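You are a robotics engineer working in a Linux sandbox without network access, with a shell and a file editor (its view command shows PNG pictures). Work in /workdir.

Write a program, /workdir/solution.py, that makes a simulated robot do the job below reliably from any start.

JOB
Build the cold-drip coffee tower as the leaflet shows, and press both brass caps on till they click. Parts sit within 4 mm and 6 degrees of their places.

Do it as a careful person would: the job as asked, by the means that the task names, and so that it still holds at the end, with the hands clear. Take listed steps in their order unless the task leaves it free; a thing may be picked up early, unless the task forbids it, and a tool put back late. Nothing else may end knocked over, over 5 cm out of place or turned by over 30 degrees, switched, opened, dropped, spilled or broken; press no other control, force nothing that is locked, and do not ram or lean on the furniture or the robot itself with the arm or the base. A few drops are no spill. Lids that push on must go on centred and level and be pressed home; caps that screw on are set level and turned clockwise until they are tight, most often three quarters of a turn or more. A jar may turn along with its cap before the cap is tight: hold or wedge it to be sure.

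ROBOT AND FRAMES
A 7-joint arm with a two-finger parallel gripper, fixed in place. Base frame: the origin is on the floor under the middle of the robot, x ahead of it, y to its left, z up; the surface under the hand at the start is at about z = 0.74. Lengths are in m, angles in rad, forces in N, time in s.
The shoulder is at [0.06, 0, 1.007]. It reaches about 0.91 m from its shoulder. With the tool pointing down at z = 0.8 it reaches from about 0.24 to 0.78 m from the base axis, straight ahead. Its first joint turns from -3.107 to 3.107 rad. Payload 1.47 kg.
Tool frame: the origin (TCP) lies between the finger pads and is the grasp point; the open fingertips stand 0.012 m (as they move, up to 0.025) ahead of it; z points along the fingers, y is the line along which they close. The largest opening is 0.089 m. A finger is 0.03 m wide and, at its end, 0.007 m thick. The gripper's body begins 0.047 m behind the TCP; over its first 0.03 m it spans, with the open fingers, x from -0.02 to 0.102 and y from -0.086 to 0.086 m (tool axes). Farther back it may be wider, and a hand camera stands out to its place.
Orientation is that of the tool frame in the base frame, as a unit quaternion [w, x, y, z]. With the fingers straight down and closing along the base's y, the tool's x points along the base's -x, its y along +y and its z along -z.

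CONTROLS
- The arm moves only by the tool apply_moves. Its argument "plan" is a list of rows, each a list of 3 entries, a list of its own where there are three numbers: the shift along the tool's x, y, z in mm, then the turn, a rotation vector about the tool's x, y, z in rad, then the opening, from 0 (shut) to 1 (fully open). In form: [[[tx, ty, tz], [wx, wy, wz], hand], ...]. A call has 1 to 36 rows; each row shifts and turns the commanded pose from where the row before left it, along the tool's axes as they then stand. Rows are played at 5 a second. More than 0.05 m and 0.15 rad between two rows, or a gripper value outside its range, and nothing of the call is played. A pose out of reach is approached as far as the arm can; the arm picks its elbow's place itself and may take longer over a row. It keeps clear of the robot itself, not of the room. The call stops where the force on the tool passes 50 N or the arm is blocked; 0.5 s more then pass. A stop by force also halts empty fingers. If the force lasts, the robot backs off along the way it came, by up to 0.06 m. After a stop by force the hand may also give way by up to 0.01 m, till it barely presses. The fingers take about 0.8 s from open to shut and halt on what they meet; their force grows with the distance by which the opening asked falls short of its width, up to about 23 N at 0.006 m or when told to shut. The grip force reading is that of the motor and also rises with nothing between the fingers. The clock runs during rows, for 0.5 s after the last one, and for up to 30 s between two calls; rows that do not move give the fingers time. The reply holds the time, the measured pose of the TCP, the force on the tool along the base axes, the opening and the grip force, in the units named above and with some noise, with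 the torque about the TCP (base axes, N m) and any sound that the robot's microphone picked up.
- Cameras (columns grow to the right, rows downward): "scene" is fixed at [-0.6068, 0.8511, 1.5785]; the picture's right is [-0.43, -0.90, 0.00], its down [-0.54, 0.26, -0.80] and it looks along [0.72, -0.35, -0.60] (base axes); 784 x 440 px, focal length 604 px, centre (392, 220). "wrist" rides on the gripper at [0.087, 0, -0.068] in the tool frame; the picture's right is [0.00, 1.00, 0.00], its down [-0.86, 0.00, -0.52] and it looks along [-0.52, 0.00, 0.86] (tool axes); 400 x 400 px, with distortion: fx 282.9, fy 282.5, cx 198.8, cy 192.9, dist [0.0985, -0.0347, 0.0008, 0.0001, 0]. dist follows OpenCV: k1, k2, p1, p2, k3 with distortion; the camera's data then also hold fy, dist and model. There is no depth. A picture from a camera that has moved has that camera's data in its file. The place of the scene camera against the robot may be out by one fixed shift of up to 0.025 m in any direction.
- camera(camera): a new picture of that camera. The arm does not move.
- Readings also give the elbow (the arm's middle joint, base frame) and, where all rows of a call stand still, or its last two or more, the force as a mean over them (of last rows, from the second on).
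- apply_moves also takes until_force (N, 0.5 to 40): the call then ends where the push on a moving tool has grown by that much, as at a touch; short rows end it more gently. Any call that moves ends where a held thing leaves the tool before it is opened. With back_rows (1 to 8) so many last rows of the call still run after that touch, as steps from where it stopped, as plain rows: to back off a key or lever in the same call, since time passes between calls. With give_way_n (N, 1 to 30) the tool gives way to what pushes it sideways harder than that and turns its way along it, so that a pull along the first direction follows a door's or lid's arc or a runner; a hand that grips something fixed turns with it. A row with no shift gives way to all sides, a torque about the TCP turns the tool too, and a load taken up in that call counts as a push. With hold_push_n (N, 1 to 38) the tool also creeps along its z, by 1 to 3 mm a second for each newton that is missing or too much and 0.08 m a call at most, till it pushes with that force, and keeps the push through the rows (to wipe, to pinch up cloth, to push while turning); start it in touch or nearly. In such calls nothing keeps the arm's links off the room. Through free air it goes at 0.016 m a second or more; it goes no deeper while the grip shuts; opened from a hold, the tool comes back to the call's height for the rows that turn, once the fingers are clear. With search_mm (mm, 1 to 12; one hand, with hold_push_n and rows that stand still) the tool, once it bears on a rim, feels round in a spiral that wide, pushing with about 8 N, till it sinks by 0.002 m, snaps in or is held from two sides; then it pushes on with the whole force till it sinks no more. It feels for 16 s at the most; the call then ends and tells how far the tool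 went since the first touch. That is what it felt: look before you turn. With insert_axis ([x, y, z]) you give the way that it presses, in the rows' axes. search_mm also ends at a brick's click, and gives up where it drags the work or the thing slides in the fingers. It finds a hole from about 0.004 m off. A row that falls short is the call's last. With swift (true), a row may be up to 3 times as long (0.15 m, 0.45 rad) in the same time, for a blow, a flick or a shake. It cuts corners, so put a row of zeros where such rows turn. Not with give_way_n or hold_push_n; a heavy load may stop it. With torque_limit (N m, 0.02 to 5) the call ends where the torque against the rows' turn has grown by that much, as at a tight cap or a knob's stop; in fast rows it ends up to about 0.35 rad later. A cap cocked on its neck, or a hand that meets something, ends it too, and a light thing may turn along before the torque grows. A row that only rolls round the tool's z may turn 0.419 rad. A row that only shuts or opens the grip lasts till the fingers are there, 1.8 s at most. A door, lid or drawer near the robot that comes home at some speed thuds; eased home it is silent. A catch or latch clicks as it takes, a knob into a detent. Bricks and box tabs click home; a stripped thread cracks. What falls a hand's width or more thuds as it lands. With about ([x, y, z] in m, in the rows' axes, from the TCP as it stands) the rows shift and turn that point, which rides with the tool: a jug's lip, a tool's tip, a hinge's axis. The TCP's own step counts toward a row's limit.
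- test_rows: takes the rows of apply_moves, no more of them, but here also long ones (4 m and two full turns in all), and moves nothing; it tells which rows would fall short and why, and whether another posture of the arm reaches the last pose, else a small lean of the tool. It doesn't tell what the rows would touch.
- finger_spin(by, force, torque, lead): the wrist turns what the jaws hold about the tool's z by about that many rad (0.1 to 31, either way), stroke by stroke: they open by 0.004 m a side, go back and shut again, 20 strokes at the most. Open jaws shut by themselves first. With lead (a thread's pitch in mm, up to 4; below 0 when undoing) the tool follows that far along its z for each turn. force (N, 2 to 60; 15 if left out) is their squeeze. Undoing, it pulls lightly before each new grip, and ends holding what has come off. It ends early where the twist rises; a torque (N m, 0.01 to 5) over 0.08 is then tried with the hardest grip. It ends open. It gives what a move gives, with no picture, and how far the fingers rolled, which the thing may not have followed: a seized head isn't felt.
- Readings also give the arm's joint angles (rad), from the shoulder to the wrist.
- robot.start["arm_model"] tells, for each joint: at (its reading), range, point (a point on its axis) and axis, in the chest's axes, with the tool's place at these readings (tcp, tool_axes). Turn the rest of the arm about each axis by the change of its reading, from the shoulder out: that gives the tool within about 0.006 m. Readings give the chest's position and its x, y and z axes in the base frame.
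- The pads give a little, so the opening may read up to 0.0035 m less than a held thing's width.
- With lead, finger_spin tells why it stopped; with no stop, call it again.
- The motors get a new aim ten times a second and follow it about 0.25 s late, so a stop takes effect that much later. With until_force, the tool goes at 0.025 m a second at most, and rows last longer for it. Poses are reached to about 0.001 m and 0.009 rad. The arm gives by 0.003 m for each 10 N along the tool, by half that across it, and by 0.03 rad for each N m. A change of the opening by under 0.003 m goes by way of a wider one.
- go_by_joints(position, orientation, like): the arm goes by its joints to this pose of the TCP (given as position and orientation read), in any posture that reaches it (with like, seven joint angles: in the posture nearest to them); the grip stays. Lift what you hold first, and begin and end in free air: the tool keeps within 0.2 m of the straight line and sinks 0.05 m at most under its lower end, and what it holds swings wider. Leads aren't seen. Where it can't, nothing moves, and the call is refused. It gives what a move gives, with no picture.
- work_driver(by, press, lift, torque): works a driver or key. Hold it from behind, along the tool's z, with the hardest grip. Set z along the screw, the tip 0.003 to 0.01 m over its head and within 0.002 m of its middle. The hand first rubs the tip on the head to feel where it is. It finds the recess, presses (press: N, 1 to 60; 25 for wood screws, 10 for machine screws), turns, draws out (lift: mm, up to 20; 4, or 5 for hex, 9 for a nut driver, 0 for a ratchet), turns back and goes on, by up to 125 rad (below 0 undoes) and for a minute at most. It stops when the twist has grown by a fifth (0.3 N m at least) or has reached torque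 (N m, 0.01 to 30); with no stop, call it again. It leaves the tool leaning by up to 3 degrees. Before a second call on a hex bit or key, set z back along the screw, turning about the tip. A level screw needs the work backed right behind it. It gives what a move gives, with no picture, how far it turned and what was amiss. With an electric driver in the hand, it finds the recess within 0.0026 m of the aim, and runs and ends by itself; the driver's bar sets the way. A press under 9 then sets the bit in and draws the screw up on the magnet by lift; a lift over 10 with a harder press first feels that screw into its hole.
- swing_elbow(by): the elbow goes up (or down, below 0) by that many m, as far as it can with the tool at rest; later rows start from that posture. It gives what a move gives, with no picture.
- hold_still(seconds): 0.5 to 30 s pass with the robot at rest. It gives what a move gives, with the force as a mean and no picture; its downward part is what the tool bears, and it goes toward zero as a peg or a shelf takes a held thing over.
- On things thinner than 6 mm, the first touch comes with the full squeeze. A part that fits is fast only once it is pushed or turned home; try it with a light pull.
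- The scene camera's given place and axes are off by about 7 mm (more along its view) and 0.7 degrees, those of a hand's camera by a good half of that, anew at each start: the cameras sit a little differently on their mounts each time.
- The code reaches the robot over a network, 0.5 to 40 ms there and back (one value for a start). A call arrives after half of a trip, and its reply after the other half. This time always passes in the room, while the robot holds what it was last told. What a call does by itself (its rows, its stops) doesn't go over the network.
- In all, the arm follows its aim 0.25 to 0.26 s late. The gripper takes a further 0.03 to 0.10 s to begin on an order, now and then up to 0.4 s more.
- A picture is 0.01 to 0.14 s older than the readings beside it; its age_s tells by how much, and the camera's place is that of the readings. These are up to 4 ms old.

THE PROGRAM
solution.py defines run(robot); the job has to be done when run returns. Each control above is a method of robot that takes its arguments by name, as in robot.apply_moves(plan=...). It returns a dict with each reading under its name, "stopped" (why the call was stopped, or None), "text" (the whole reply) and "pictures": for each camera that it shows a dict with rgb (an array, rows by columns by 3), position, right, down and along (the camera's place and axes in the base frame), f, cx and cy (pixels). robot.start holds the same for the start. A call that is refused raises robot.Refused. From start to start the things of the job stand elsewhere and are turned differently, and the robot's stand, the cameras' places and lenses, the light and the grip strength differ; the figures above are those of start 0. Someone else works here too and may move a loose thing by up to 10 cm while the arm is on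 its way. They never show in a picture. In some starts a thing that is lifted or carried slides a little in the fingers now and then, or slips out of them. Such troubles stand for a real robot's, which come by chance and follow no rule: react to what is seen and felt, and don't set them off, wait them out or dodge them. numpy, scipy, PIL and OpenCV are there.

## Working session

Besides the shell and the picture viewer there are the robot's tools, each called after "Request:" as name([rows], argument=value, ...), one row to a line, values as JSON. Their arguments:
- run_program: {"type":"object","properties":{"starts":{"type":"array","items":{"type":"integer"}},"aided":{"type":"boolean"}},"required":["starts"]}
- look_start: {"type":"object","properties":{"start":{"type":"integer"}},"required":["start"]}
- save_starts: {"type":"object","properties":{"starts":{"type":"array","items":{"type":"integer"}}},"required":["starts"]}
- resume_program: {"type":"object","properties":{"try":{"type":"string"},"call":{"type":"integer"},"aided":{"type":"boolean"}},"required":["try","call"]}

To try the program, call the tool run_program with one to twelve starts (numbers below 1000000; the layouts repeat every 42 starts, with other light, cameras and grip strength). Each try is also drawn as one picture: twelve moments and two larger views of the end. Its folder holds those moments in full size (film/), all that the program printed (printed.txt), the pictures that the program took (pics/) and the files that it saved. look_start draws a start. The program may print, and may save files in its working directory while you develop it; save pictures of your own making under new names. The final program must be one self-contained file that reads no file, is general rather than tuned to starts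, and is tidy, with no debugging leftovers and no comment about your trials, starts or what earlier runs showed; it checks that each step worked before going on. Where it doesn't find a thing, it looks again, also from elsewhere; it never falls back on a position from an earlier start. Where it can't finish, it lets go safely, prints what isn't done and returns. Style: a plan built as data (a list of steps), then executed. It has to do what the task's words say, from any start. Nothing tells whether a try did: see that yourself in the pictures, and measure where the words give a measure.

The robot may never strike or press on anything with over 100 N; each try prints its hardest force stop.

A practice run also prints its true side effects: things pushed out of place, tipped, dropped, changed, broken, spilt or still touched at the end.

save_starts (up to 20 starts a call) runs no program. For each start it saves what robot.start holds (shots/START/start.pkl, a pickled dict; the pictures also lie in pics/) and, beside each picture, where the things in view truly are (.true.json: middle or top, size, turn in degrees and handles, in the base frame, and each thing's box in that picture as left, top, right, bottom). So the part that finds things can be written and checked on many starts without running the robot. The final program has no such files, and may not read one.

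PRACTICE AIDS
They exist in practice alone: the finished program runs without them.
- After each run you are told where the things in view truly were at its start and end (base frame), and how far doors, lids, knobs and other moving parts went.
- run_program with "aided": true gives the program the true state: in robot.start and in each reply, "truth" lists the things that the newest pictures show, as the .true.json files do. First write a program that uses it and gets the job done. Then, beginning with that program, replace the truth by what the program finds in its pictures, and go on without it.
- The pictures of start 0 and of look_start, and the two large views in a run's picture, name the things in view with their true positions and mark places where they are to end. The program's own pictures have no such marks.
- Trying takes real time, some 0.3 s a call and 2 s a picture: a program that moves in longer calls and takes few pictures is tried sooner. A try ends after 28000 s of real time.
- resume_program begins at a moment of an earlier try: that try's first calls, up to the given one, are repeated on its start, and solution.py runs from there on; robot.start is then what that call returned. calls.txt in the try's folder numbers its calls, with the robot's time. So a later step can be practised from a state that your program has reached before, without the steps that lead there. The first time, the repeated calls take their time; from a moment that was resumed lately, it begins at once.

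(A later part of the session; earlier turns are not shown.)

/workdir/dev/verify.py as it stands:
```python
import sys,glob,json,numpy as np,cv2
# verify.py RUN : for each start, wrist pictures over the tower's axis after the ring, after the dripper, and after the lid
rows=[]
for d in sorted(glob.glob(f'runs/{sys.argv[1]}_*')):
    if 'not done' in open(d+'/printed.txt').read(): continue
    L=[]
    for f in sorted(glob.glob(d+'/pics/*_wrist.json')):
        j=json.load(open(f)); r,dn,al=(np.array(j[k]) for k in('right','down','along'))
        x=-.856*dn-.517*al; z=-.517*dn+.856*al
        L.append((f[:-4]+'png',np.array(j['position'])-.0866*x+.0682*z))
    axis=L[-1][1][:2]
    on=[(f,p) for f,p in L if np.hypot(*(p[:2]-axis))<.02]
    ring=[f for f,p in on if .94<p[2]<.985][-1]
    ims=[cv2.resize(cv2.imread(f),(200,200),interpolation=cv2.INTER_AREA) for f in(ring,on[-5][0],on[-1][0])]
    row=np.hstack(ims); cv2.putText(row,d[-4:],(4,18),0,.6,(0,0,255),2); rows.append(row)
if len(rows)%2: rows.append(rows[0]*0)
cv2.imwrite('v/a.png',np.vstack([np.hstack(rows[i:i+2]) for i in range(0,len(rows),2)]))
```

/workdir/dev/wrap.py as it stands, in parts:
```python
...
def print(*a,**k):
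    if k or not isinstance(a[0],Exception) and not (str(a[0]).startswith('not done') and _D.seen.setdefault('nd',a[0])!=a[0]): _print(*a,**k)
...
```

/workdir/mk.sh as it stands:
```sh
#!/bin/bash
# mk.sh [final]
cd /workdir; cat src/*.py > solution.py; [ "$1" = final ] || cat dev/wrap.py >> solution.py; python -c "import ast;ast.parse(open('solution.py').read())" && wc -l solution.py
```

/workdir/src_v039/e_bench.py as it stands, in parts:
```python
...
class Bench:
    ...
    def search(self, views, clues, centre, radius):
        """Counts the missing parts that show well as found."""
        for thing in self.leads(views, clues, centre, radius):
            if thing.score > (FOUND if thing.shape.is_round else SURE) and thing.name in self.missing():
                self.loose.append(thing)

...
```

View /workdir/v/a.png

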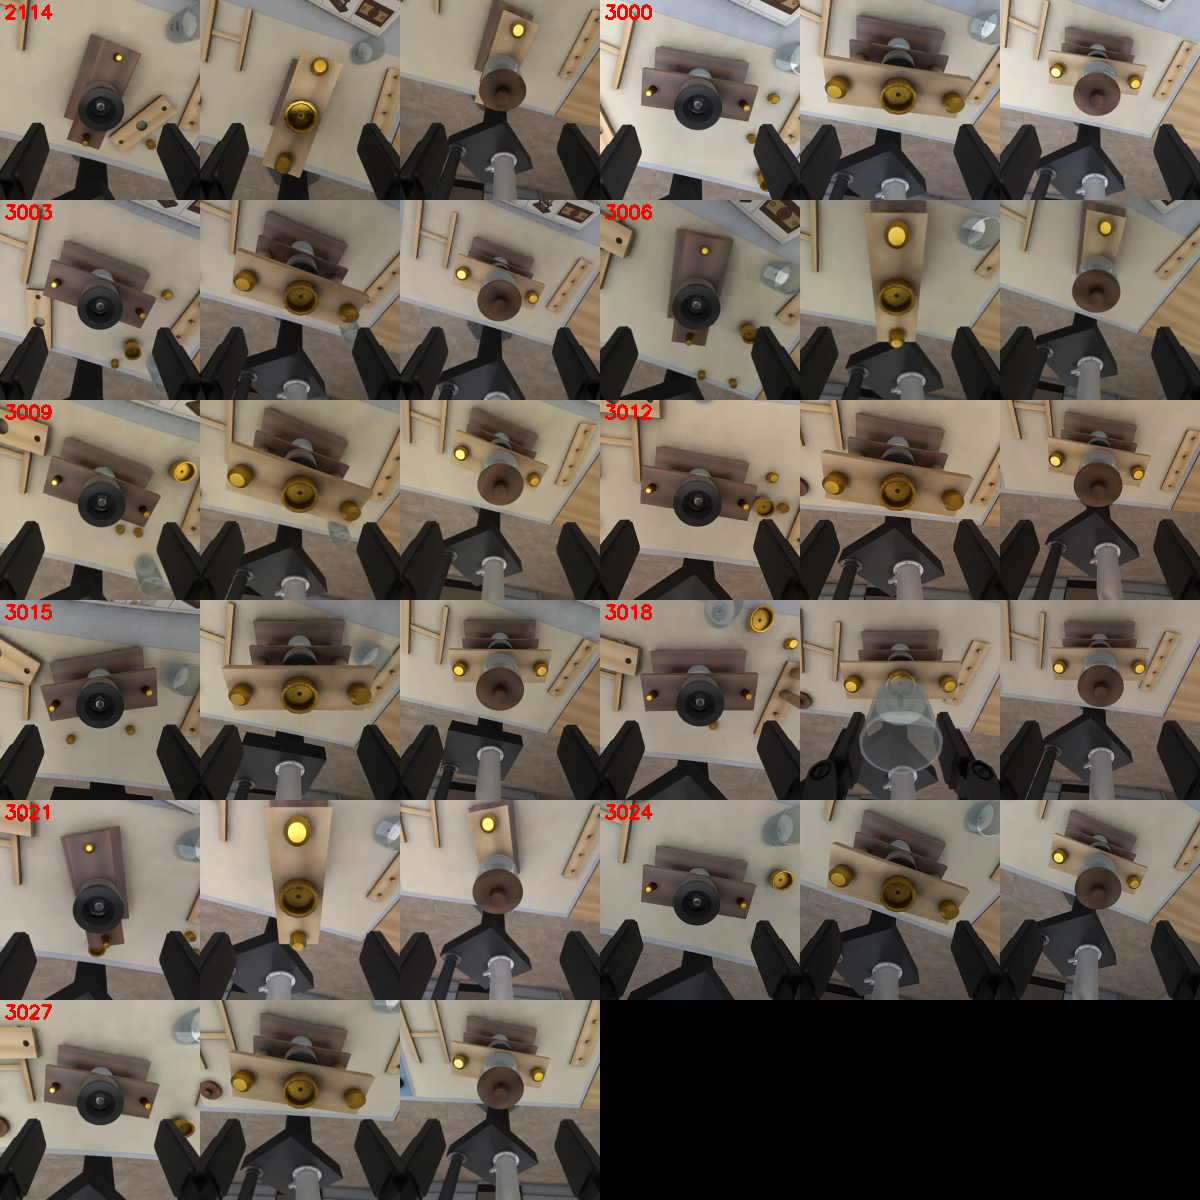

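Request:
run_program(starts=[3001,3002,3004,3005,3007,3008,3010,3011,3013,3014])

```text
start 3001: the program ran to its end; ended at 539 s after 299 calls; force stops 0; side effects: none; picture: runs/040_start3001/film.png
truly, at the start (base frame, m): tower base middle [0.32, 0.419, 0.764], turned -36.0 degrees; coffee beaker middle [0.12, 0.445, 0.781], turned -45.0 degrees; dark post middle [0.484, 0.23, 0.809], turned -45.0 degrees; pale post middle [0.555, 0.301, 0.8], turned -45.0 degrees; dark post middle [0.52, 0.265, 0.809], turned -45.0 degrees; pale post middle [0.59, 0.336, 0.8], turned -45.0 degrees; dark shelf middle [0.187, 0.569, 0.759], turned -45.0 degrees; pale shelf middle [0.321, 0.616, 0.758], turned -42.0 degrees; grounds cup middle [0.199, 0.323, 0.769], turned 34.0 degrees; mesh filter middle [0.498, 0.345, 0.756], turned 27.0 degrees; drip ring middle [0.417, 0.158, 0.75], turned 34.0 degrees; brass dripper middle [0.451, 0.457, 0.76], turned -117.0 degrees; water flask middle [0.365, 0.237, 0.779], turned 126.0 degrees; flask lid middle [0.069, 0.535, 0.755], turned -165.0 degrees; brass cap middle [0.277, 0.298, 0.75], turned 67.0 degrees; brass cap middle [0.674, 0.369, 0.749], turned 107.0 degrees
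truly, at the end (base frame, m): tower base middle [0.32, 0.419, 0.764], turned -36.0 degrees; coffee beaker middle [0.319, 0.418, 0.798], turned -71.0 degrees; dark post middle [0.373, 0.38, 0.826], turned -21.0 degrees; pale post middle [0.373, 0.381, 0.916], turned -21.0 degrees; dark post middle [0.266, 0.458, 0.826], turned -10.0 degrees; pale post middle [0.265, 0.458, 0.916], turned -11.0 degrees; dark shelf middle [0.32, 0.419, 0.859], turned 144.0 degrees; pale shelf middle [0.319, 0.419, 0.951], turned 145.0 degrees; grounds cup middle [0.319, 0.42, 0.874], turned -11.0 degrees; drip ring middle [0.319, 0.42, 0.903], turned 28.0 degrees; brass dripper middle [0.319, 0.419, 0.955], turned 27.0 degrees; water flask middle [0.319, 0.42, 0.998], turned 141.0 degrees; flask lid middle [0.319, 0.42, 1.042], turned -141.0 degrees; brass cap middle [0.265, 0.458, 0.966], turned -148.0 degrees; brass cap middle [0.373, 0.381, 0.966], turned -9.0 degrees

start 3002: the program ran to its end; ended at 508 s after 296 calls; force stops 0; side effects: none; picture: runs/040_start3002/film.png
truly, at the start (base frame, m): tower base middle [0.338, 0.507, 0.764], turned -46.0 degrees; coffee beaker middle [0.124, 0.532, 0.781], turned -67.0 degrees; dark post middle [0.429, 0.247, 0.809], turned -50.0 degrees; pale post middle [0.505, 0.312, 0.8], turned -50.0 degrees; dark post middle [0.467, 0.28, 0.809], turned -50.0 degrees; pale post middle [0.543, 0.345, 0.8], turned -50.0 degrees; dark shelf middle [0.171, 0.639, 0.759], turned -45.0 degrees; pale shelf middle [0.236, 0.704, 0.759], turned -45.0 degrees; grounds cup middle [0.152, 0.445, 0.769], turned -41.0 degrees; mesh filter middle [0.234, 0.396, 0.756], turned 23.0 degrees; drip ring middle [0.426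, 0.357, 0.75], turned 13.0 degrees; brass dripper middle [0.668, 0.491, 0.758], turned 108.0 degrees; water flask middle [0.486, 0.542, 0.779], turned -100.0 degrees; flask lid middle [0.069, 0.612, 0.755], turned -22.0 degrees; brass cap middle [0.345, 0.262, 0.75], turned -49.0 degrees; brass cap middle [0.316, 0.365, 0.75], turned 159.0 degrees
truly, at the end (base frame, m): tower base middle [0.338, 0.507, 0.764], turned -46.0 degrees; coffee beaker middle [0.338, 0.508, 0.798], turned -83.0 degrees; dark post middle [0.383, 0.459, 0.826], turned -25.0 degrees; pale post middle [0.383, 0.46, 0.916], turned -36.0 degrees; dark post middle [0.292, 0.555, 0.826], turned -14.0 degrees; pale post middle [0.293, 0.555, 0.916], turned -15.0 degrees; dark shelf middle [0.337, 0.507, 0.859], turned -46.0 degrees; pale shelf middle [0.337, 0.507, 0.951], turned 134.0 degrees; grounds cup middle [0.338, 0.508, 0.874], turned -58.0 degrees; drip ring middle [0.338, 0.508, 0.903], turned 26.0 degrees; brass dripper middle [0.336, 0.507, 0.955], turned 137.0 degrees; water flask middle [0.336, 0.506, 0.998], turned -86.0 degrees; flask lid middle [0.336, 0.507, 1.042], turned 1.0 degrees; brass cap middle [0.293, 0.555, 0.966], turned -9.0 degrees; brass cap middle [0.383, 0.46, 0.966], turned -158.0 degrees

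start 3004: the program ran to its end; ended at 728 s after 362 calls; force stops 0; side effects: none; picture: runs/040_start3004/film.png
truly, at the start (base frame, m): tower base middle [0.414, 0.435, 0.764], turned -45.0 degrees; coffee beaker middle [0.209, 0.433, 0.781], turned -44.0 degrees; dark post middle [0.565, 0.238, 0.809], turned -50.0 degrees; pale post middle [0.641, 0.303, 0.8], turned -50.0 degrees; dark post middle [0.603, 0.27, 0.809], turned -50.0 degrees; pale post middle [0.679, 0.335, 0.8], turned -50.0 degrees; dark shelf middle [0.22, 0.562, 0.759], turned 133.0 degrees; pale shelf middle [0.402, 0.612, 0.757], turned -49.0 degrees; grounds cup middle [0.416, 0.281, 0.769], turned 146.0 degrees; mesh filter middle [0.314, 0.327, 0.756], turned -109.0 degrees; drip ring middle [0.451, 0.182, 0.75], turned 100.0 degrees; brass dripper middle [0.518, 0.491, 0.76], turned -2.0 degrees; water flask middle [0.589, 0.387, 0.779], turned -137.0 degrees; flask lid middle [0.099, 0.483, 0.755], turned -72.0 degrees; brass cap middle [0.275, 0.404, 0.75], turned 33.0 degrees; brass cap middle [0.496, 0.296, 0.75], turned -100.0 degrees
truly, at the end (base frame, m): tower base middle [0.414, 0.435, 0.764], turned -45.0 degrees; coffee beaker middle [0.414, 0.435, 0.798], turned -66.0 degrees; dark post middle [0.46, 0.388, 0.826], turned -35.0 degrees; pale post middle [0.367, 0.482, 0.916], turned -55.0 degrees; dark post middle [0.367, 0.481, 0.826], turned -24.0 degrees; pale post middle [0.46, 0.388, 0.916], turned -165.0 degrees; dark shelf middle [0.414, 0.435, 0.859], turned -45.0 degrees; pale shelf middle [0.414, 0.435, 0.951], turned 135.0 degrees; grounds cup middle [0.414, 0.435, 0.874], turned -179.0 degrees; drip ring middle [0.414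, 0.436, 0.903], turned 134.0 degrees; brass dripper middle [0.415, 0.435, 0.955], turned 53.0 degrees; water flask middle [0.415, 0.436, 0.998], turned -32.0 degrees; flask lid middle [0.416, 0.436, 1.042], turned -37.0 degrees; brass cap middle [0.367, 0.482, 0.966], turned 8.0 degrees; brass cap middle [0.46, 0.388, 0.966], turned -34.0 degrees
the beaker is not where it was

start 3005: the program ran to its end; ended at 621 s after 333 calls; force stops 0; side effects: none; picture: runs/040_start3005/film.png
truly, at the start (base frame, m): tower base middle [0.343, 0.506, 0.764], turned -45.0 degrees; coffee beaker middle [0.148, 0.566, 0.781], turned -36.0 degrees; dark post middle [0.512, 0.339, 0.809], turned -57.0 degrees; pale post middle [0.596, 0.394, 0.8], turned -57.0 degrees; dark post middle [0.554, 0.366, 0.809], turned -57.0 degrees; pale post middle [0.637, 0.421, 0.8], turned -57.0 degrees; dark shelf middle [0.183, 0.656, 0.759], turned -42.0 degrees; pale shelf middle [0.244, 0.724, 0.759], turned -42.0 degrees; grounds cup middle [0.187, 0.448, 0.769], turned -111.0 degrees; mesh filter middle [0.239, 0.294, 0.756], turned 134.0 degrees; drip ring middle [0.425, 0.576, 0.75], turned -154.0 degrees; brass dripper middle [0.365, 0.244, 0.76], turned -70.0 degrees; water flask middle [0.373, 0.646, 0.779], turned -134.0 degrees; flask lid middle [0.082, 0.613, 0.755], turned 50.0 degrees; brass cap middle [0.3, 0.369, 0.75], turned 69.0 degrees; brass cap middle [0.342, 0.334, 0.75], turned 13.0 degrees
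truly, at the end (base frame, m): tower base middle [0.343, 0.506, 0.764], turned -45.0 degrees; coffee beaker middle [0.343, 0.506, 0.798], turned -51.0 degrees; dark post middle [0.389, 0.459, 0.826], turned -42.0 degrees; pale post middle [0.297, 0.552, 0.916], turned -61.0 degrees; dark post middle [0.296, 0.552, 0.826], turned -32.0 degrees; pale post middle [0.389, 0.459, 0.916], turned -42.0 degrees; dark shelf middle [0.343, 0.505, 0.859], turned -45.0 degrees; pale shelf middle [0.343, 0.505, 0.951], turned 135.0 degrees; grounds cup middle [0.344, 0.505, 0.874], turned -126.0 degrees; drip ring middle [0.344, 0.506, 0.903], turned -89.0 degrees; brass dripper middle [0.343, 0.504, 0.955], turned -46.0 degrees; water flask middle [0.343, 0.505, 0.998], turned 79.0 degrees; flask lid middle [0.343, 0.506, 1.042], turned 74.0 degrees; brass cap middle [0.389, 0.459, 0.966], turned 124.0 degrees; brass cap middle [0.297, 0.552, 0.966], turned 49.0 degrees

start 3007: the program ran to its end; ended at 662 s after 350 calls; force stops 1, the hardest at 50 N; side effects: none; picture: runs/040_start3007/film.png
truly, at the start (base frame, m): tower base middle [0.292, 0.533, 0.764], turned -40.0 degrees; coffee beaker middle [0.388, 0.627, 0.781], turned 151.0 degrees; dark post middle [0.465, 0.313, 0.809], turned -45.0 degrees; pale post middle [0.536, 0.383, 0.8], turned -45.0 degrees; dark post middle [0.501, 0.348, 0.809], turned -45.0 degrees; pale post middle [0.572, 0.418, 0.8], turned -45.0 degrees; dark shelf middle [0.172, 0.702, 0.759], turned -46.0 degrees; pale shelf middle [0.238, 0.765, 0.759], turned -46.0 degrees; grounds cup middle [0.104, 0.568, 0.769], turned -104.0 degrees; mesh filter middle [0.165, 0.477, 0.756], turned -91.0 degrees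; drip ring middle [0.328, 0.351, 0.75], turned 125.0 degrees; brass dripper middle [0.464, 0.427, 0.76], turned -19.0 degrees; water flask middle [0.473, 0.567, 0.779], turned 135.0 degrees; flask lid middle [0.004, 0.626, 0.755], turned 126.0 degrees; brass cap middle [0.182, 0.398, 0.75], turned 66.0 degrees; brass cap middle [0.433, 0.265, 0.75], turned 35.0 degrees
truly, at the end (base frame, m): tower base middle [0.292, 0.533, 0.764], turned -40.0 degrees; coffee beaker middle [0.292, 0.533, 0.798], turned 102.0 degrees; dark post middle [0.343, 0.491, 0.826], turned -24.0 degrees; pale post middle [0.241, 0.575, 0.916], turned -35.0 degrees; dark post middle [0.241, 0.575, 0.826], turned -14.0 degrees; pale post middle [0.342, 0.491, 0.916], turned -105.0 degrees; dark shelf middle [0.292, 0.533, 0.859], turned -40.0 degrees; pale shelf middle [0.291, 0.533, 0.951], turned -40.0 degrees; grounds cup middle [0.292, 0.532, 0.874], turned -150.0 degrees; drip ring middle [0.293, 0.532, 0.903], turned -174.0 degrees; brass dripper middle [0.291, 0.532, 0.955], turned 16.0 degrees; water flask middle [0.292, 0.533, 0.998], turned 36.0 degrees; flask lid middle [0.292, 0.534, 1.042], turned -163.0 degrees; brass cap middle [0.342, 0.491, 0.966], turned 57.0 degrees; brass cap middle [0.241, 0.575, 0.966], turned 61.0 degrees
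the grounds cup did not come up: stopped in row 4: the held thing left the tool; the commanded pose is now the measured one

start 3008: the program ran to its end; ended at 649 s after 346 calls; force stops 0; side effects: none; picture: runs/040_start3008/film.png
truly, at the start (base frame, m): tower base middle [0.447, 0.47, 0.764], turned 51.0 degrees; coffee beaker middle [0.205, 0.39, 0.781], turned 2.0 degrees; dark post middle [0.53, 0.25, 0.809], turned -33.0 degrees; pale post middle [0.585, 0.334, 0.8], turned -33.0 degrees; dark post middle [0.558, 0.292, 0.809], turned -33.0 degrees; pale post middle [0.613, 0.375, 0.8], turned -33.0 degrees; dark shelf middle [0.292, 0.599, 0.759], turned -64.0 degrees; pale shelf middle [0.374, 0.64, 0.759], turned -64.0 degrees; grounds cup middle [0.31, 0.345, 0.769], turned 144.0 degrees; mesh filter middle [0.32, 0.206, 0.756], turned 62.0 degrees; drip ring middle [0.38, 0.279, 0.75], turned -24.0 degrees; brass dripper middle [0.494, 0.182, 0.76], turned -54.0 degrees; water flask middle [0.537, 0.403, 0.779], turned -132.0 degrees; flask lid middle [0.147, 0.487, 0.755], turned -111.0 degrees; brass cap middle [0.398, 0.18, 0.75], turned -2.0 degrees; brass cap middle [0.445, 0.128, 0.75], turned 81.0 degrees
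truly, at the end (base frame, m): tower base middle [0.447, 0.47, 0.764], turned 51.0 degrees; coffee beaker middle [0.447, 0.47, 0.798], turned -17.0 degrees; dark post middle [0.405, 0.419, 0.826], turned -28.0 degrees; pale post middle [0.489, 0.522, 0.916], turned -33.0 degrees; dark post middle [0.489, 0.521, 0.826], turned 37.0 degrees; pale post middle [0.405, 0.419, 0.916], turned -113.0 degrees; dark shelf middle [0.447, 0.471, 0.859], turned 51.0 degrees; pale shelf middle [0.447, 0.471, 0.951], turned 51.0 degrees; grounds cup middle [0.447, 0.47, 0.874], turned 104.0 degrees; drip ring middle [0.448, 0.47, 0.903], turned -13.0 degrees; brass dripper middle [0.447, 0.471, 0.955], turned -43.0 degrees; water flask middle [0.446, 0.471, 0.998], turned -21.0 degrees; flask lid middle [0.447, 0.47, 1.042], turned -80.0 degrees; brass cap middle [0.489, 0.522, 0.966], turned 19.0 degrees; brass cap middle [0.405, 0.419, 0.966], turned 61.0 degrees
the dark shelf did not come up: stopped in row 4: the held thing left the tool; the commanded pose is now the measured one
the arm was stopped on its way: stopped in row 8: the held thing left the tool; the commanded pose is now the measured one

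start 3010: the program ran to its end; ended at 705 s after 365 calls; force stops 0; side effects: none; picture: runs/040_start3010/film.png
truly, at the start (base frame, m): tower base middle [0.308, 0.541, 0.764], turned -45.0 degrees; coffee beaker middle [0.06, 0.544, 0.781], turned -40.0 degrees; dark post middle [0.45, 0.349, 0.809], turned -50.0 degrees; pale post middle [0.526, 0.414, 0.8], turned -50.0 degrees; dark post middle [0.488, 0.381, 0.809], turned -50.0 degrees; pale post middle [0.564, 0.446, 0.8], turned -50.0 degrees; dark shelf middle [0.14, 0.672, 0.758], turned -62.0 degrees; pale shelf middle [0.23, 0.773, 0.759], turned -52.0 degrees; grounds cup middle [0.135, 0.502, 0.769], turned -47.0 degrees; mesh filter middle [0.411, 0.587, 0.756], turned -36.0 degrees; drip ring middle [0.207, 0.435, 0.75], turned 96.0 degrees; brass dripper middle [0.379, 0.213, 0.76], turned 164.0 degrees; water flask middle [0.415, 0.434, 0.779], turned -110.0 degrees; flask lid middle [0.006, 0.619, 0.755], turned -16.0 degrees; brass cap middle [0.274, 0.338, 0.75], turned 155.0 degrees; brass cap middle [0.366, 0.369, 0.75], turned 85.0 degrees
truly, at the end (base frame, m): tower base middle [0.276, 0.516, 0.764], turned -44.0 degrees; coffee beaker middle [0.275, 0.517, 0.798], turned -58.0 degrees; dark post middle [0.323, 0.47, 0.826], turned -33.0 degrees; pale post middle [0.228, 0.562, 0.916], turned -44.0 degrees; dark post middle [0.228, 0.562, 0.826], turned -2.0 degrees; pale post middle [0.324, 0.471, 0.916], turned -154.0 degrees; dark shelf middle [0.276, 0.517, 0.859], turned -44.0 degrees; pale shelf middle [0.275, 0.516, 0.951], turned -44.0 degrees; grounds cup middle [0.276, 0.517, 0.874], turned -62.0 degrees; drip ring middle [0.275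, 0.516, 0.903], turned -15.0 degrees; brass dripper middle [0.275, 0.516, 0.955], turned -179.0 degrees; water flask middle [0.275, 0.517, 0.998], turned -43.0 degrees; flask lid middle [0.276, 0.518, 1.042], turned 51.0 degrees; brass cap middle [0.228, 0.562, 0.966], turned -159.0 degrees; brass cap middle [0.324, 0.471, 0.966], turned -141.0 degrees
the tower is not as it was

start 3011: the program ran to its end; ended at 747 s after 377 calls; force stops 0; side effects: none; picture: runs/040_start3011/film.png
truly, at the start (base frame, m): tower base middle [0.364, 0.499, 0.764], turned -48.0 degrees; coffee beaker middle [0.132, 0.547, 0.781], turned -55.0 degrees; dark post middle [0.492, 0.324, 0.809], turned -56.0 degrees; pale post middle [0.575, 0.379, 0.8], turned -56.0 degrees; dark post middle [0.533, 0.351, 0.809], turned -56.0 degrees; pale post middle [0.617, 0.407, 0.8], turned -56.0 degrees; dark shelf middle [0.207, 0.628, 0.759], turned -45.0 degrees; pale shelf middle [0.281, 0.721, 0.759], turned -28.0 degrees; grounds cup middle [0.197, 0.477, 0.769], turned -29.0 degrees; mesh filter middle [0.271, 0.444, 0.756], turned -47.0 degrees; drip ring middle [0.328, 0.348, 0.75], turned -51.0 degrees; brass dripper middle [0.395, 0.629, 0.76], turned -46.0 degrees; water flask middle [0.523, 0.511, 0.779], turned -72.0 degrees; flask lid middle [0.067, 0.604, 0.755], turned -43.0 degrees; brass cap middle [0.384, 0.32, 0.75], turned -52.0 degrees; brass cap middle [0.411, 0.352, 0.75], turned 37.0 degrees
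truly, at the end (base frame, m): tower base middle [0.364, 0.499, 0.764], turned -48.0 degrees; coffee beaker middle [0.364, 0.499, 0.798], turned -73.0 degrees; dark post middle [0.408, 0.449, 0.826], turned -44.0 degrees; pale post middle [0.408, 0.45, 0.916], turned -137.0 degrees; dark shelf middle [0.364, 0.499, 0.859], turned -48.0 degrees; pale shelf middle [0.365, 0.499, 0.951], turned -48.0 degrees; grounds cup middle [0.364, 0.499, 0.874], turned -50.0 degrees; drip ring middle [0.364, 0.499, 0.903], turned 1.0 degrees; brass dripper middle [0.366, 0.498, 0.955], turned -72.0 degrees; water flask middle [0.366, 0.499, 0.998], turned 73.0 degrees; flask lid middle [0.366, 0.5, 1.042], turned 7.0 degrees; brass cap middle [0.408, 0.45, 0.966], turned 129.0 degrees
the arm was stopped on its way: stopped in row 7: the held thing left the tool; the commanded pose is now the measured one

start 3013: the program ran to its end; ended at 546 s after 300 calls; force stops 0; side effects: none; picture: runs/040_start3013/film.png
truly, at the start (base frame, m): tower base middle [0.312, 0.477, 0.764], turned -47.0 degrees; coffee beaker middle [0.127, 0.494, 0.781], turned -139.0 degrees; dark post middle [0.497, 0.319, 0.809], turned -52.0 degrees; pale post middle [0.575, 0.381, 0.8], turned -52.0 degrees; dark post middle [0.536, 0.35, 0.809], turned -52.0 degrees; pale post middle [0.614, 0.412, 0.8], turned -52.0 degrees; dark shelf middle [0.163, 0.642, 0.759], turned -14.0 degrees; pale shelf middle [0.233, 0.714, 0.759], turned -39.0 degrees; grounds cup middle [0.366, 0.595, 0.769], turned 19.0 degrees; mesh filter middle [0.243, 0.304, 0.756], turned 32.0 degrees; drip ring middle [0.308, 0.248, 0.75], turned 6.0 degrees; brass dripper middle [0.348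, 0.168, 0.76], turned 141.0 degrees; water flask middle [0.464, 0.395, 0.779], turned 142.0 degrees; flask lid middle [0.004, 0.547, 0.755], turned -39.0 degrees; brass cap middle [0.251, 0.389, 0.75], turned 115.0 degrees; brass cap middle [0.385, 0.369, 0.75], turned 11.0 degrees
truly, at the end (base frame, m): tower base middle [0.312, 0.477, 0.764], turned -47.0 degrees; coffee beaker middle [0.311, 0.477, 0.798], turned -156.0 degrees; dark post middle [0.357, 0.43, 0.826], turned -38.0 degrees; pale post middle [0.266, 0.525, 0.916], turned -48.0 degrees; dark post middle [0.266, 0.526, 0.826], turned -28.0 degrees; pale post middle [0.357, 0.429, 0.916], turned -158.0 degrees; dark shelf middle [0.312, 0.478, 0.859], turned 133.0 degrees; pale shelf middle [0.31, 0.478, 0.951], turned 133.0 degrees; grounds cup middle [0.312, 0.478, 0.874], turned 82.0 degrees; drip ring middle [0.312, 0.477, 0.903], turned 19.0 degrees; brass dripper middle [0.31, 0.478, 0.955], turned 164.0 degrees; water flask middle [0.31, 0.478, 0.998], turned -164.0 degrees; flask lid middle [0.311, 0.478, 1.042], turned 25.0 degrees; brass cap middle [0.266, 0.525, 0.966], turned -11.0 degrees; brass cap middle [0.356, 0.429, 0.966], turned 164.0 degrees

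start 3014: the program ran to its end; ended at 689 s after 349 calls; force stops 0; side effects: none; picture: runs/040_start3014/film.png
truly, at the start (base frame, m): tower base middle [0.494, 0.521, 0.764], turned -45.0 degrees; coffee beaker middle [0.364, 0.359, 0.781], turned -11.0 degrees; dark post middle [0.595, 0.274, 0.809], turned -45.0 degrees; pale post middle [0.665, 0.345, 0.8], turned -45.0 degrees; dark post middle [0.63, 0.31, 0.809], turned -45.0 degrees; pale post middle [0.7, 0.381, 0.8], turned -45.0 degrees; dark shelf middle [0.324, 0.638, 0.759], turned -39.0 degrees; pale shelf middle [0.383, 0.709, 0.759], turned -39.0 degrees; grounds cup middle [0.298, 0.528, 0.769], turned -8.0 degrees; mesh filter middle [0.534, 0.181, 0.756], turned -147.0 degrees; drip ring middle [0.454, 0.285, 0.75], turned -77.0 degrees; brass dripper middle [0.478, 0.379, 0.76], turned -55.0 degrees; water flask middle [0.586, 0.394, 0.779], turned 138.0 degrees; flask lid middle [0.184, 0.587, 0.755], turned -53.0 degrees; brass cap middle [0.601, 0.203, 0.75], turned 179.0 degrees; brass cap middle [0.65, 0.477, 0.75], turned -4.0 degrees
truly, at the end (base frame, m): tower base middle [0.494, 0.521, 0.764], turned -45.0 degrees; coffee beaker middle [0.494, 0.521, 0.798], turned 4.0 degrees; dark post middle [0.541, 0.474, 0.826], turned -50.0 degrees; pale post middle [0.448, 0.568, 0.916], turned -20.0 degrees; dark post middle [0.448, 0.568, 0.826], turned -50.0 degrees; pale post middle [0.54, 0.474, 0.916], turned -30.0 degrees; dark shelf middle [0.495, 0.522, 0.859], turned -45.0 degrees; pale shelf middle [0.494, 0.521, 0.951], turned -45.0 degrees; grounds cup middle [0.495, 0.522, 0.874], turned -24.0 degrees; drip ring middle [0.496, 0.522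, 0.903], turned -63.0 degrees; brass dripper middle [0.495, 0.521, 0.955], turned -10.0 degrees; water flask middle [0.494, 0.521, 0.998], turned 73.0 degrees; flask lid middle [0.495, 0.521, 1.042], turned -8.0 degrees; brass cap middle [0.54, 0.474, 0.966], turned -147.0 degrees; brass cap middle [0.448, 0.568, 0.966], turned -59.0 degrees
```

```bash
cd /workdir; python dev/verify.py 040; cat runs/040_start3007/printed.txt; grep -v -E "apply_moves$|camera$" runs/040_start3007/calls.txt | cut -c1-250 | head -70
```

```text
the grounds cup did not come up: stopped in row 4: the held thing left the tool; the commanded pose is now the measured one
47 130.9 s swing_elbow
48 135.0 s go_by_joints
135 299.6 s hold_still
```

View /workdir/v/a.png

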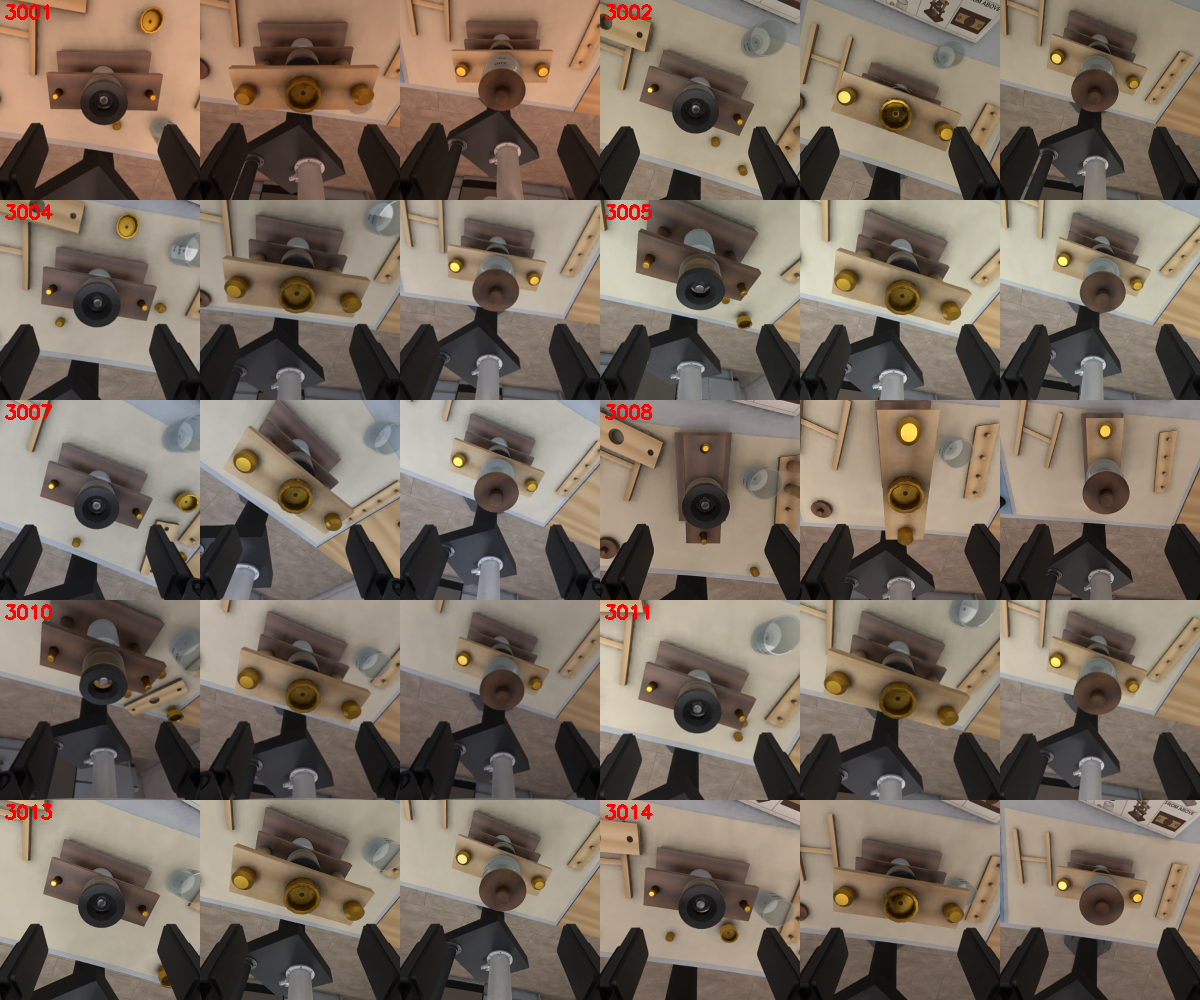

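View /workdir/runs/040_start3007/film.png

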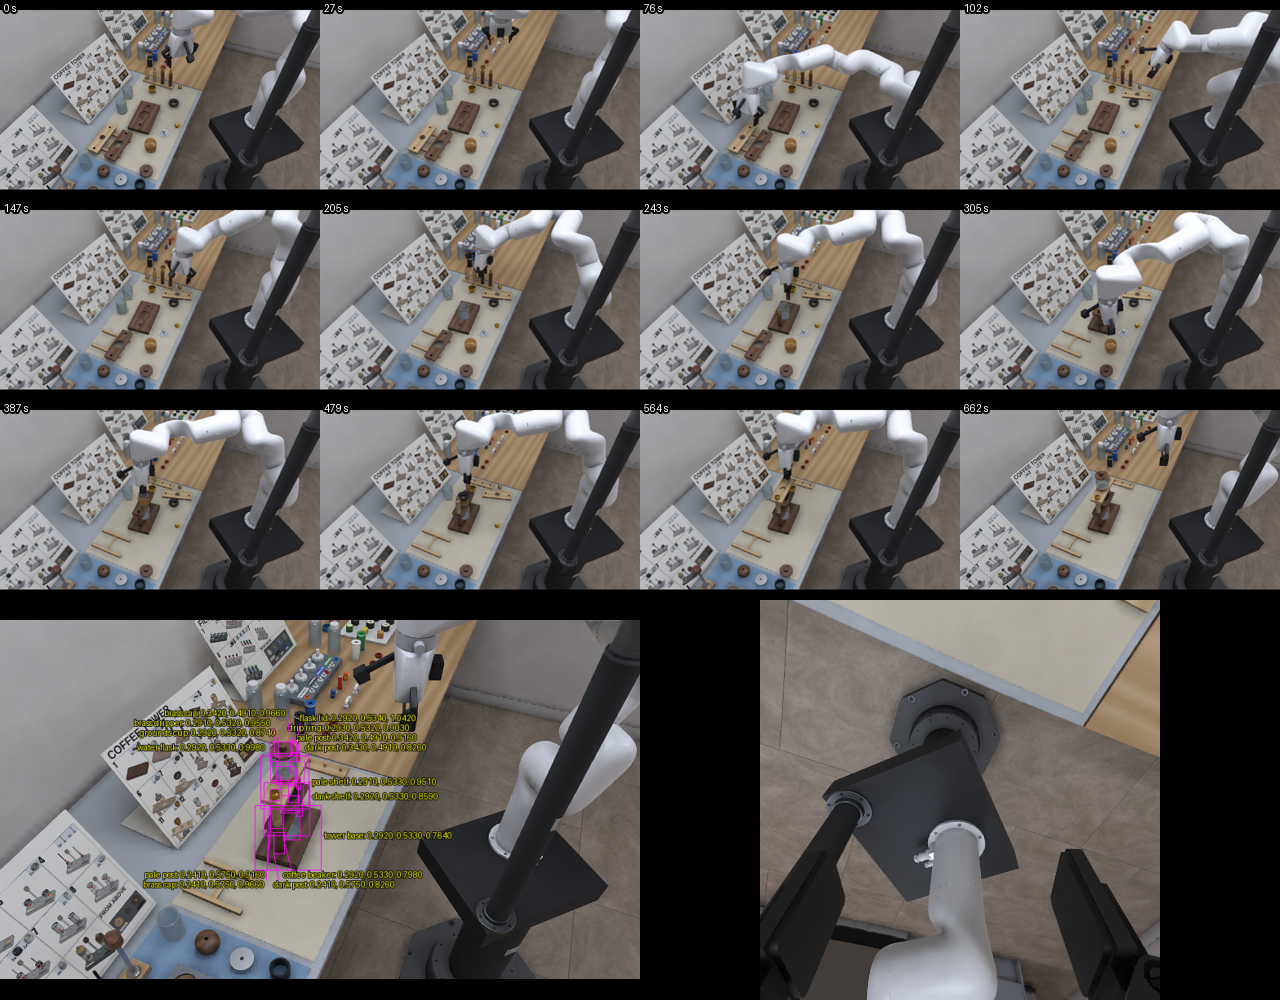

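```bash
cd /workdir; cat dev/wrap.py | head -110; cat sumlog.sh; ./mk.sh
```

```text
# ================= dev wrapper =================
import pickle as _pk, sys as _sys, time as _time, traceback as _tb
np.set_printoptions(suppress=True,linewidth=200,precision=1)
_NAME={'tower base':'base','coffee beaker':'beaker','brass dripper':'dripper'}
_DROP={}
class _D: dropped=set(); seen={}; truth=None; shots=[]; last=None; log=None; b=None; step=None; t=0
def _say(*a): print(f'{_D.t:6.1f}',*a,file=_D.log,flush=True)
def _who(n=2):
    f=_sys._getframe(n); out=[]
    while f and len(out)<3:
        if isinstance(f.f_locals.get('self'),Builder) and not f.f_code.co_name.startswith(('_','<')): out.append(f.f_code.co_name)
        f=f.f_back
    return '<'.join(out)
def _true(t):
    c=[x for x in _D.truth or [] if _NAME.get(x['name'],x['name'])==t.name]
    if not c: return ''
    x=min(c,key=lambda x:length(t.middle-x['centre'])); return f"dT={(t.middle-x['centre'])*1000} tiltT={x['tilt']}"
def _desc(t): return f"{t.name} s={t.score:.2f} at {t.middle*1000} tilt {np.degrees(t.pose.tilt):.1f} {_true(t)}"
class _Proxy:
    def __init__(s,r): s.r=r; s.start=r.start; s.Refused=r.Refused; _D.truth=r.start.get('truth'); _D.last=r.start; s.n=0
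    def __getattr__(s,name):
        def call(**kw):
            s.n+=1; drop=False; _D.lastname=name
            if name=='swing_elbow': _D.j0=_D.b.arm.joints
            if _D.t>2400: raise RuntimeError('too long')
            if name=='apply_moves' and _DROP and _D.b.held and _who()=='go_over<travel<seat_held' and _D.step not in _D.dropped:
                _D.dropped.add(_D.step); rng=np.random.default_rng(int(_D.b.arm.pose.p[0]**2*1e9)); drop=rng.random()<_DROP.get(_D.b.held.name,0)
                if drop:
                    P=kw['plan']; k=int(rng.integers(0,max(1,min(12,len(P)-5)))); w=min(1,(_D.b.arm.opening+.008)/OPEN)
                    kw['plan']=P[:k]+[[a,b,w] for a,b,c in P[k:k+3]]+[[[0,0,0],[0,0,0],c] for c in (w,w,0,0)]; _say('INJECT',_D.b.held.name,k,len(P))
            try: r=getattr(s.r,name)(**kw)
            except s.Refused as e: _say('REFUSED',name,e); raise
            if drop: r=dict(r,stopped='the held thing left the tool')
            _D.truth=r.get('truth',_D.truth)
            for x in r.get('truth',[]):
                old=_D.seen.setdefault(x['name'],[]); nm=_NAME.get(x['name'],x['name']); c=np.array(x['centre'])
                if all(length(o-c)>.004 for o in old):
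                    if nm in SHAPES and len(old)>=SHAPES[nm].count and not (_D.b.held and _D.b.held.name==nm): _say(f'#{s.n} TRUTH MOVED',nm,'to',c*1000,'tilt',x['tilt'])
                    old.append(c)
            if name=='camera':
                b=_D.b; st=[(t.name,t.pose.p,t.pose.R,t is b.held) for t in b.bench.things] if b and b.bench else []
                _D.shots.append(dict(n=s.n,who=_who(),step=tuple(_D.step or ()),pictures=r['pictures'],truth=_D.truth,things=st,grip=b.held and tuple(b.grip.tool),last={k:v for k,v in _D.last.items() if k not in('pictures','truth')},mount=(b.arm.mount.pose.p,b.arm.mount.pose.R,b.arm.mount.zoom)))
                _say(f'#{s.n} look',_who())
            elif 'position' in r:
                _D.last=r; _D.t=r['time']; _D.n=s.n
            return r
        return call
def _patch(cls,name,after):
    old=getattr(cls,name)
    def _new(self,*a,**k):
        out=old(self,*a,**k); after(self,out,*a,**k); return out
    setattr(cls,name,_new)
def _after_follow(arm,out,tools,**k):
    L=_D.last; g=tools[-1]; extra=[l for l in L['text'].split('\n') if l.split(':')[0] not in L and l.strip() and not l.startswith(('joints allow','stopped'))]
    _say(f"#{_D.n} {_who(3)} n={len(tools)} p={arm.pose.p*1000} err={(arm.pose.p-g.p)*1000} {np.degrees(length(rotvec(g.R.T@arm.pose.R))):.1f}d F={arm.force} w={arm.opening*1000:.1f}/{arm.jaws*1000:.0f}",k or '',(arm.stopped or '').replace('the force on the tool changed by as much as was asked','TOUCH').split('; the commanded')[0],' '.join(extra)[:200],'HEARD '+str(L['heard']) if L.get('heard') else '')
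_patch(Arm,'follow',_after_follow)
def _after_survey(b,out):
    m=b.arm.mount; _say('mount',(m.pose.p-Mount().pose.p)*1000,rotvec(m.pose.R@Mount().pose.R.T)*1000,f'{m.zoom:.4f}','missing',b.bench.missing(),'cpu',_time.process_time())
    for t in b.bench.things: _say('   ',_desc(t))
_patch(Builder,'survey',_after_survey)
_fit=fit
def fit(views,group,*a,**k):
    before=group[0].pose; mid=group[0].middle; out=_fit(views,group,*a,**k); f=_sys._getframe(1)
    if isinstance(f.f_locals.get('self'),(Builder,Bench)) and f.f_code.co_name!='follow_held':
        t=group[0]; sc=outline_match(views,group,_D.b.bench.things)
        _say('    fit',f.f_code.co_name,t.name,'moved',(t.middle-mid)*1000,np.degrees(rotvec(t.pose.R@before.R.T)),f's={sc[0]:.2f}/{sc[1]:.2f} tilt {np.degrees(t.pose.tilt):.1f}',_true(t))
    return out
_fh=Builder.follow_held
def _follow_held(b,view,g):
    was=view.tool@g.tool.inverse(); _fh(b,view,g); t=b.held
    _say('    HELD',t.name,'moved',(t.pose.p-was.p)@view.tool.R*1000,np.degrees(rotvec(t.pose.R@was.R.T))@view.tool.R,'s=%.2f/%.2f'%outline_match([view],[t],b.bench.things),f'tilt {np.degrees(t.pose.tilt):.1f}',_true(t))
Builder.follow_held=_follow_held
_patch(Builder,'lower',lambda b,o,tool,tr:_say('    LOWER',b.held.name,o,(b.arm.pose.p-tool.p)*1000))
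_patch(Builder,'check_seat',lambda b,o,step:_say('    SEATED',_desc(b.bench.fitted[step]),'off',(b.bench.fitted[step].pose.p-b.bench.drawn_place(step).p)*1000))
_patch(Bench,'leads',lambda b,o,v,c,ce,r:_D.step and b.missing() and [_say(f'    LEAD r={r} c={len(c)}',_desc(t)) for t in o[:2]])
_patch(Builder,'feel_mouth',lambda b,o,t:_say('    FELT',_desc(t)))
_pick=Builder.pick
def _pick2(b,take):
    _say('    TAKE',take.part.name,f'cost {take.cost:.1f}/{take.grip.cost:.1f}',take.grip.tool.p*1000,np.degrees(tipping(-take.grip.tool.R[:,2])[:2]),f'lean {lean_of(take.tool):.2f}',f'w {take.grip.opening*1000:.0f} spare {spare_reach(take.tool)*1000:.0f} yaw {to_polar(take.tool)[3]:.1f}'); return _pick(b,take)
Builder.pick=_pick2
def _step(name):
    old=getattr(Builder,name)
    def _new(self,step,*a,**k):
        _D.step=step; _say('==',*step[:3]); return old(self,step,*a,**k)
    setattr(Builder,name,_new)
_step('fit'); _step('press')
_patch(Builder,'__init__',lambda b,o,r:setattr(_D,'b',b))
_patch(Arm,'unwind',lambda a,o:_say('UNTWIST',_D.j0*10,a.joints*10,a.pose.p*1000,a.stopped,_D.lastname))
_fn=find_nearby
def find_nearby(views,t,*a,**k):
    o=_fn(views,t,*a,**k); _sys._getframe(1).f_code.co_name=='find_on_seat' and _say('    near',_desc(o),'off',(o.pose.p-t.pose.p)*1000); return o
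_patch(Trouble,'__init__',lambda e,o,*a:_say('TROUBLE',*a,'<'.join(f.name for f in _tb.extract_stack()[::-1][3:12])))
_print=print
def print(*a,**k):
    if k or not isinstance(a[0],Exception) and not (str(a[0]).startswith('not done') and _D.seen.setdefault('nd',a[0])!=a[0]): _print(*a,**k)
_run=run
def run(robot):
    _D.log=open('log.txt','w')
    try: _run(_Proxy(robot))
    except Exception: _say(_tb.format_exc()); print(_tb.format_exc()[-600:])
    finally:
        _pk.dump(_D.shots,open('shots.pkl','wb')); print('t',_D.t,'pics',len(_D.shots),'cpu',round(_time.process_time()))
#!/bin/bash
for d in runs/$1*; do echo "-- $d"; grep -h -E "TROUBLE|TRUTH MOVED|REFUSED|Error|INJECT|FELT|LOWER.*False|draw_out.*hold" $d/log.txt | sed -E 's/ p=.*HEARD/ HEARD/; s/TRUTH MOVED/>/; s/TROUBLE/!/; s/the arm was stopped on its way: stopped in row [0-9]+: the held.*/REAL SLIP/; s/the arm was stopped on its way: //; s/; the comm.*//; s/\. +/ /g; s/\.\]/]/; s/^ *([0-9]+)\.[0-9] +/\1 /' | grep -v "! the held thing left the tool" | uniq -f1 | head -${2:-8} | cut -c1-110; done
2200 solution.py
```

Request:
run_program(starts=[3007], aided=true)

```text
start 3007: the program ran to its end; ended at 664 s after 363 calls; force stops 0; side effects: none; picture: runs/041_start3007/film.png
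truly, at the start (base frame, m): tower base middle [0.292, 0.533, 0.764], turned -40.0 degrees; coffee beaker middle [0.388, 0.627, 0.781], turned 151.0 degrees; dark post middle [0.465, 0.313, 0.809], turned -45.0 degrees; pale post middle [0.536, 0.383, 0.8], turned -45.0 degrees; dark post middle [0.501, 0.348, 0.809], turned -45.0 degrees; pale post middle [0.572, 0.418, 0.8], turned -45.0 degrees; dark shelf middle [0.172, 0.702, 0.759], turned -46.0 degrees; pale shelf middle [0.238, 0.765, 0.759], turned -46.0 degrees; grounds cup middle [0.104, 0.568, 0.769], turned -104.0 degrees; mesh filter middle [0.165, 0.477, 0.756], turned -91.0 degrees; drip ring middle [0.328, 0.351, 0.75], turned 125.0 degrees; brass dripper middle [0.464, 0.427, 0.76], turned -19.0 degrees; water flask middle [0.473, 0.567, 0.779], turned 135.0 degrees; flask lid middle [0.004, 0.626, 0.755], turned 126.0 degrees; brass cap middle [0.182, 0.398, 0.75], turned 66.0 degrees; brass cap middle [0.433, 0.265, 0.75], turned 35.0 degrees
truly, at the end (base frame, m): tower base middle [0.292, 0.533, 0.764], turned -40.0 degrees; coffee beaker middle [0.291, 0.534, 0.798], turned 102.0 degrees; dark post middle [0.343, 0.491, 0.826], turned -19.0 degrees; pale post middle [0.241, 0.575, 0.916], turned -35.0 degrees; dark post middle [0.241, 0.575, 0.826], turned -14.0 degrees; pale post middle [0.343, 0.491, 0.916], turned 143.0 degrees; dark shelf middle [0.292, 0.533, 0.859], turned -40.0 degrees; pale shelf middle [0.291, 0.533, 0.951], turned -39.0 degrees; grounds cup middle [0.291, 0.534, 0.874], turned -123.0 degrees; drip ring middle [0.291, 0.534, 0.903], turned 176.0 degrees; brass dripper middle [0.292, 0.533, 0.955], turned 1.0 degrees; water flask middle [0.292, 0.533, 0.998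], turned 36.0 degrees; flask lid middle [0.293, 0.533, 1.042], turned -163.0 degrees; brass cap middle [0.343, 0.491, 0.966], turned 67.0 degrees; brass cap middle [0.241, 0.575, 0.966], turned 15.0 degrees
t 664.1 pics 94 cpu 110
```

```bash
cd /workdir; python - <<'E'
import re,glob,numpy as np
# biggest forces in logs
for f in ['runs/041_start3007/log.txt']:
    for l in open(f):
        m=re.search(r'F=\[(.*?)\]',l)
        if m:
            F=np.array(m.group(1).split(),float)
            if np.linalg.norm(F)>9: print(l[:230].rstrip())
E
grep -n -E "TAKE|TROUBLE|UNTWIST" runs/041_start3007/log.txt | cut -c1-170; echo; grep -h -i -E "passed 50|force on the tool passed|the force on the tool (was|pass)" runs/*/log.txt | cut -c1-260 | head -20
```

```text
46:  57.2     TAKE pale shelf cost 5.1/4.0 [-60.4   0.   21.9] [  0.  -22.9] lean 0.40 w 68 spare 13 yaw 1.1
101: 124.4 UNTWIST [-16.3  -4.5  19.2  11.3   4.3  18.2  -2.6] [ 6.7  2.4  0.4 11.5 -0.1 17.5  0.1] [ 458.2  334.5 1170.6] None go_by_joints
109: 136.0     TAKE beaker cost 0.6/0.4 [-1.6  0.  75.6] [ 0.  -8.6] lean 0.15 w 68 spare 36 yaw 1.0
153: 180.6     TAKE dark post cost 0.2/0.0 [ 0.  0. 87.] [0. 0.] lean 0.00 w 34 spare 158 yaw 0.0
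198: 211.0     TAKE dark post cost 0.2/0.0 [ 0.  0. 87.] [0. 0.] lean 0.00 w 34 spare 206 yaw 0.0
242: 239.9     TAKE dark shelf cost 1.3/0.5 [-20.2   0.   23.5] [ 0.  -5.7] lean 0.10 w 68 spare 39 yaw 0.9
283: 268.6     TAKE grounds cup cost 0.2/0.0 [ 0.   0.  51.6] [0. 0.] lean 0.01 w 68 spare 156 yaw 0.1
325: 297.2     TAKE mesh filter cost 1.2/0.0 [ 0.   0.  43.9] [0. 0.] lean 0.02 w 25 spare 239 yaw 0.4
366: 325.1     TAKE drip ring cost 1.6/0.8 [-2.4  0.  30.9] [  0.  -12.9] lean 0.23 w 68 spare 152 yaw -0.6
406: 351.9     TAKE pale post cost 0.2/0.0 [ 0.  0. 79.] [0. 0.] lean 0.00 w 34 spare 111 yaw 0.4
445: 381.4     TAKE pale post cost 0.4/0.0 [ 0.  0. 79.] [0. 0.] lean -0.00 w 34 spare 61 yaw 1.4
465: 394.3 TROUBLE the pale post has slipped off the pads pick<_pick2<fit<_new<attempt<build<run<run<<module>
511: 461.8     TAKE pale post cost 0.3/0.0 [ 0.  0. 79.] [0. 0.] lean 0.00 w 34 spare 204 yaw 0.9
549: 490.8     TAKE pale shelf cost 0.4/0.0 [ 0.   0.  23.6] [0. 0.] lean -0.00 w 68 spare 201 yaw 0.3
584: 519.2     TAKE brass cap cost 0.3/0.0 [ 0.   0.  28.5] [0. 0.] lean -0.02 w 34 spare 218 yaw 0.1
620: 547.8     TAKE brass cap cost 0.3/0.0 [ 0.   0.  28.5] [0. 0.] lean -0.02 w 34 spare 176 yaw -0.1
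655: 574.2     TAKE dripper cost 0.6/0.0 [ 0.   0.  46.7] [0. 0.] lean -0.00 w 54 spare 135 yaw 0.1
689: 601.3     TAKE water flask cost 0.8/0.2 [ 0.8  0.  71.2] [0.  4.3] lean -0.08 w 70 spare 32 yaw 2.0
722: 632.9     TAKE flask lid cost 2.0/0.0 [ 0.  0. 41.] [0. 0.] lean 0.00 w 30 spare 100 yaw -1.7

 313.2 #141 go_over<travel<attempt n=27 p=[259.5 502.  862. ] err=[-4.4 11.6 37.8] 2.8d F=[-11.2 -13.2  51. ] w=21.5/0  stopped in row 27: the force on the tool passed its limit at 64 N (the readings are from after the stop)  
 313.2 TROUBLE the arm was stopped on its way: stopped in row 27: the force on the tool passed its limit at 64 N (the readings are from after the stop); the commanded pose is now the measured one travel<_plant<attempt<build<run<run<<module><_run_code<_run_modu
 171.5 #89 go_over<travel<attempt n=22 p=[414.7 381.  867. ] err=[-2.1 -3.1 38.3] 1.4d F=[-0.7 -0.4  3.4] w=22.1/0  stopped in row 21: the force on the tool passed its limit at 50 N (the readings are from after the stop)  
 171.5 TROUBLE the arm was stopped on its way: stopped in row 21: the force on the tool passed its limit at 50 N (the readings are from after the stop); the commanded pose is now the measured one travel<_plant<attempt<build<run<run<<module><_run_code<_run_modu
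```

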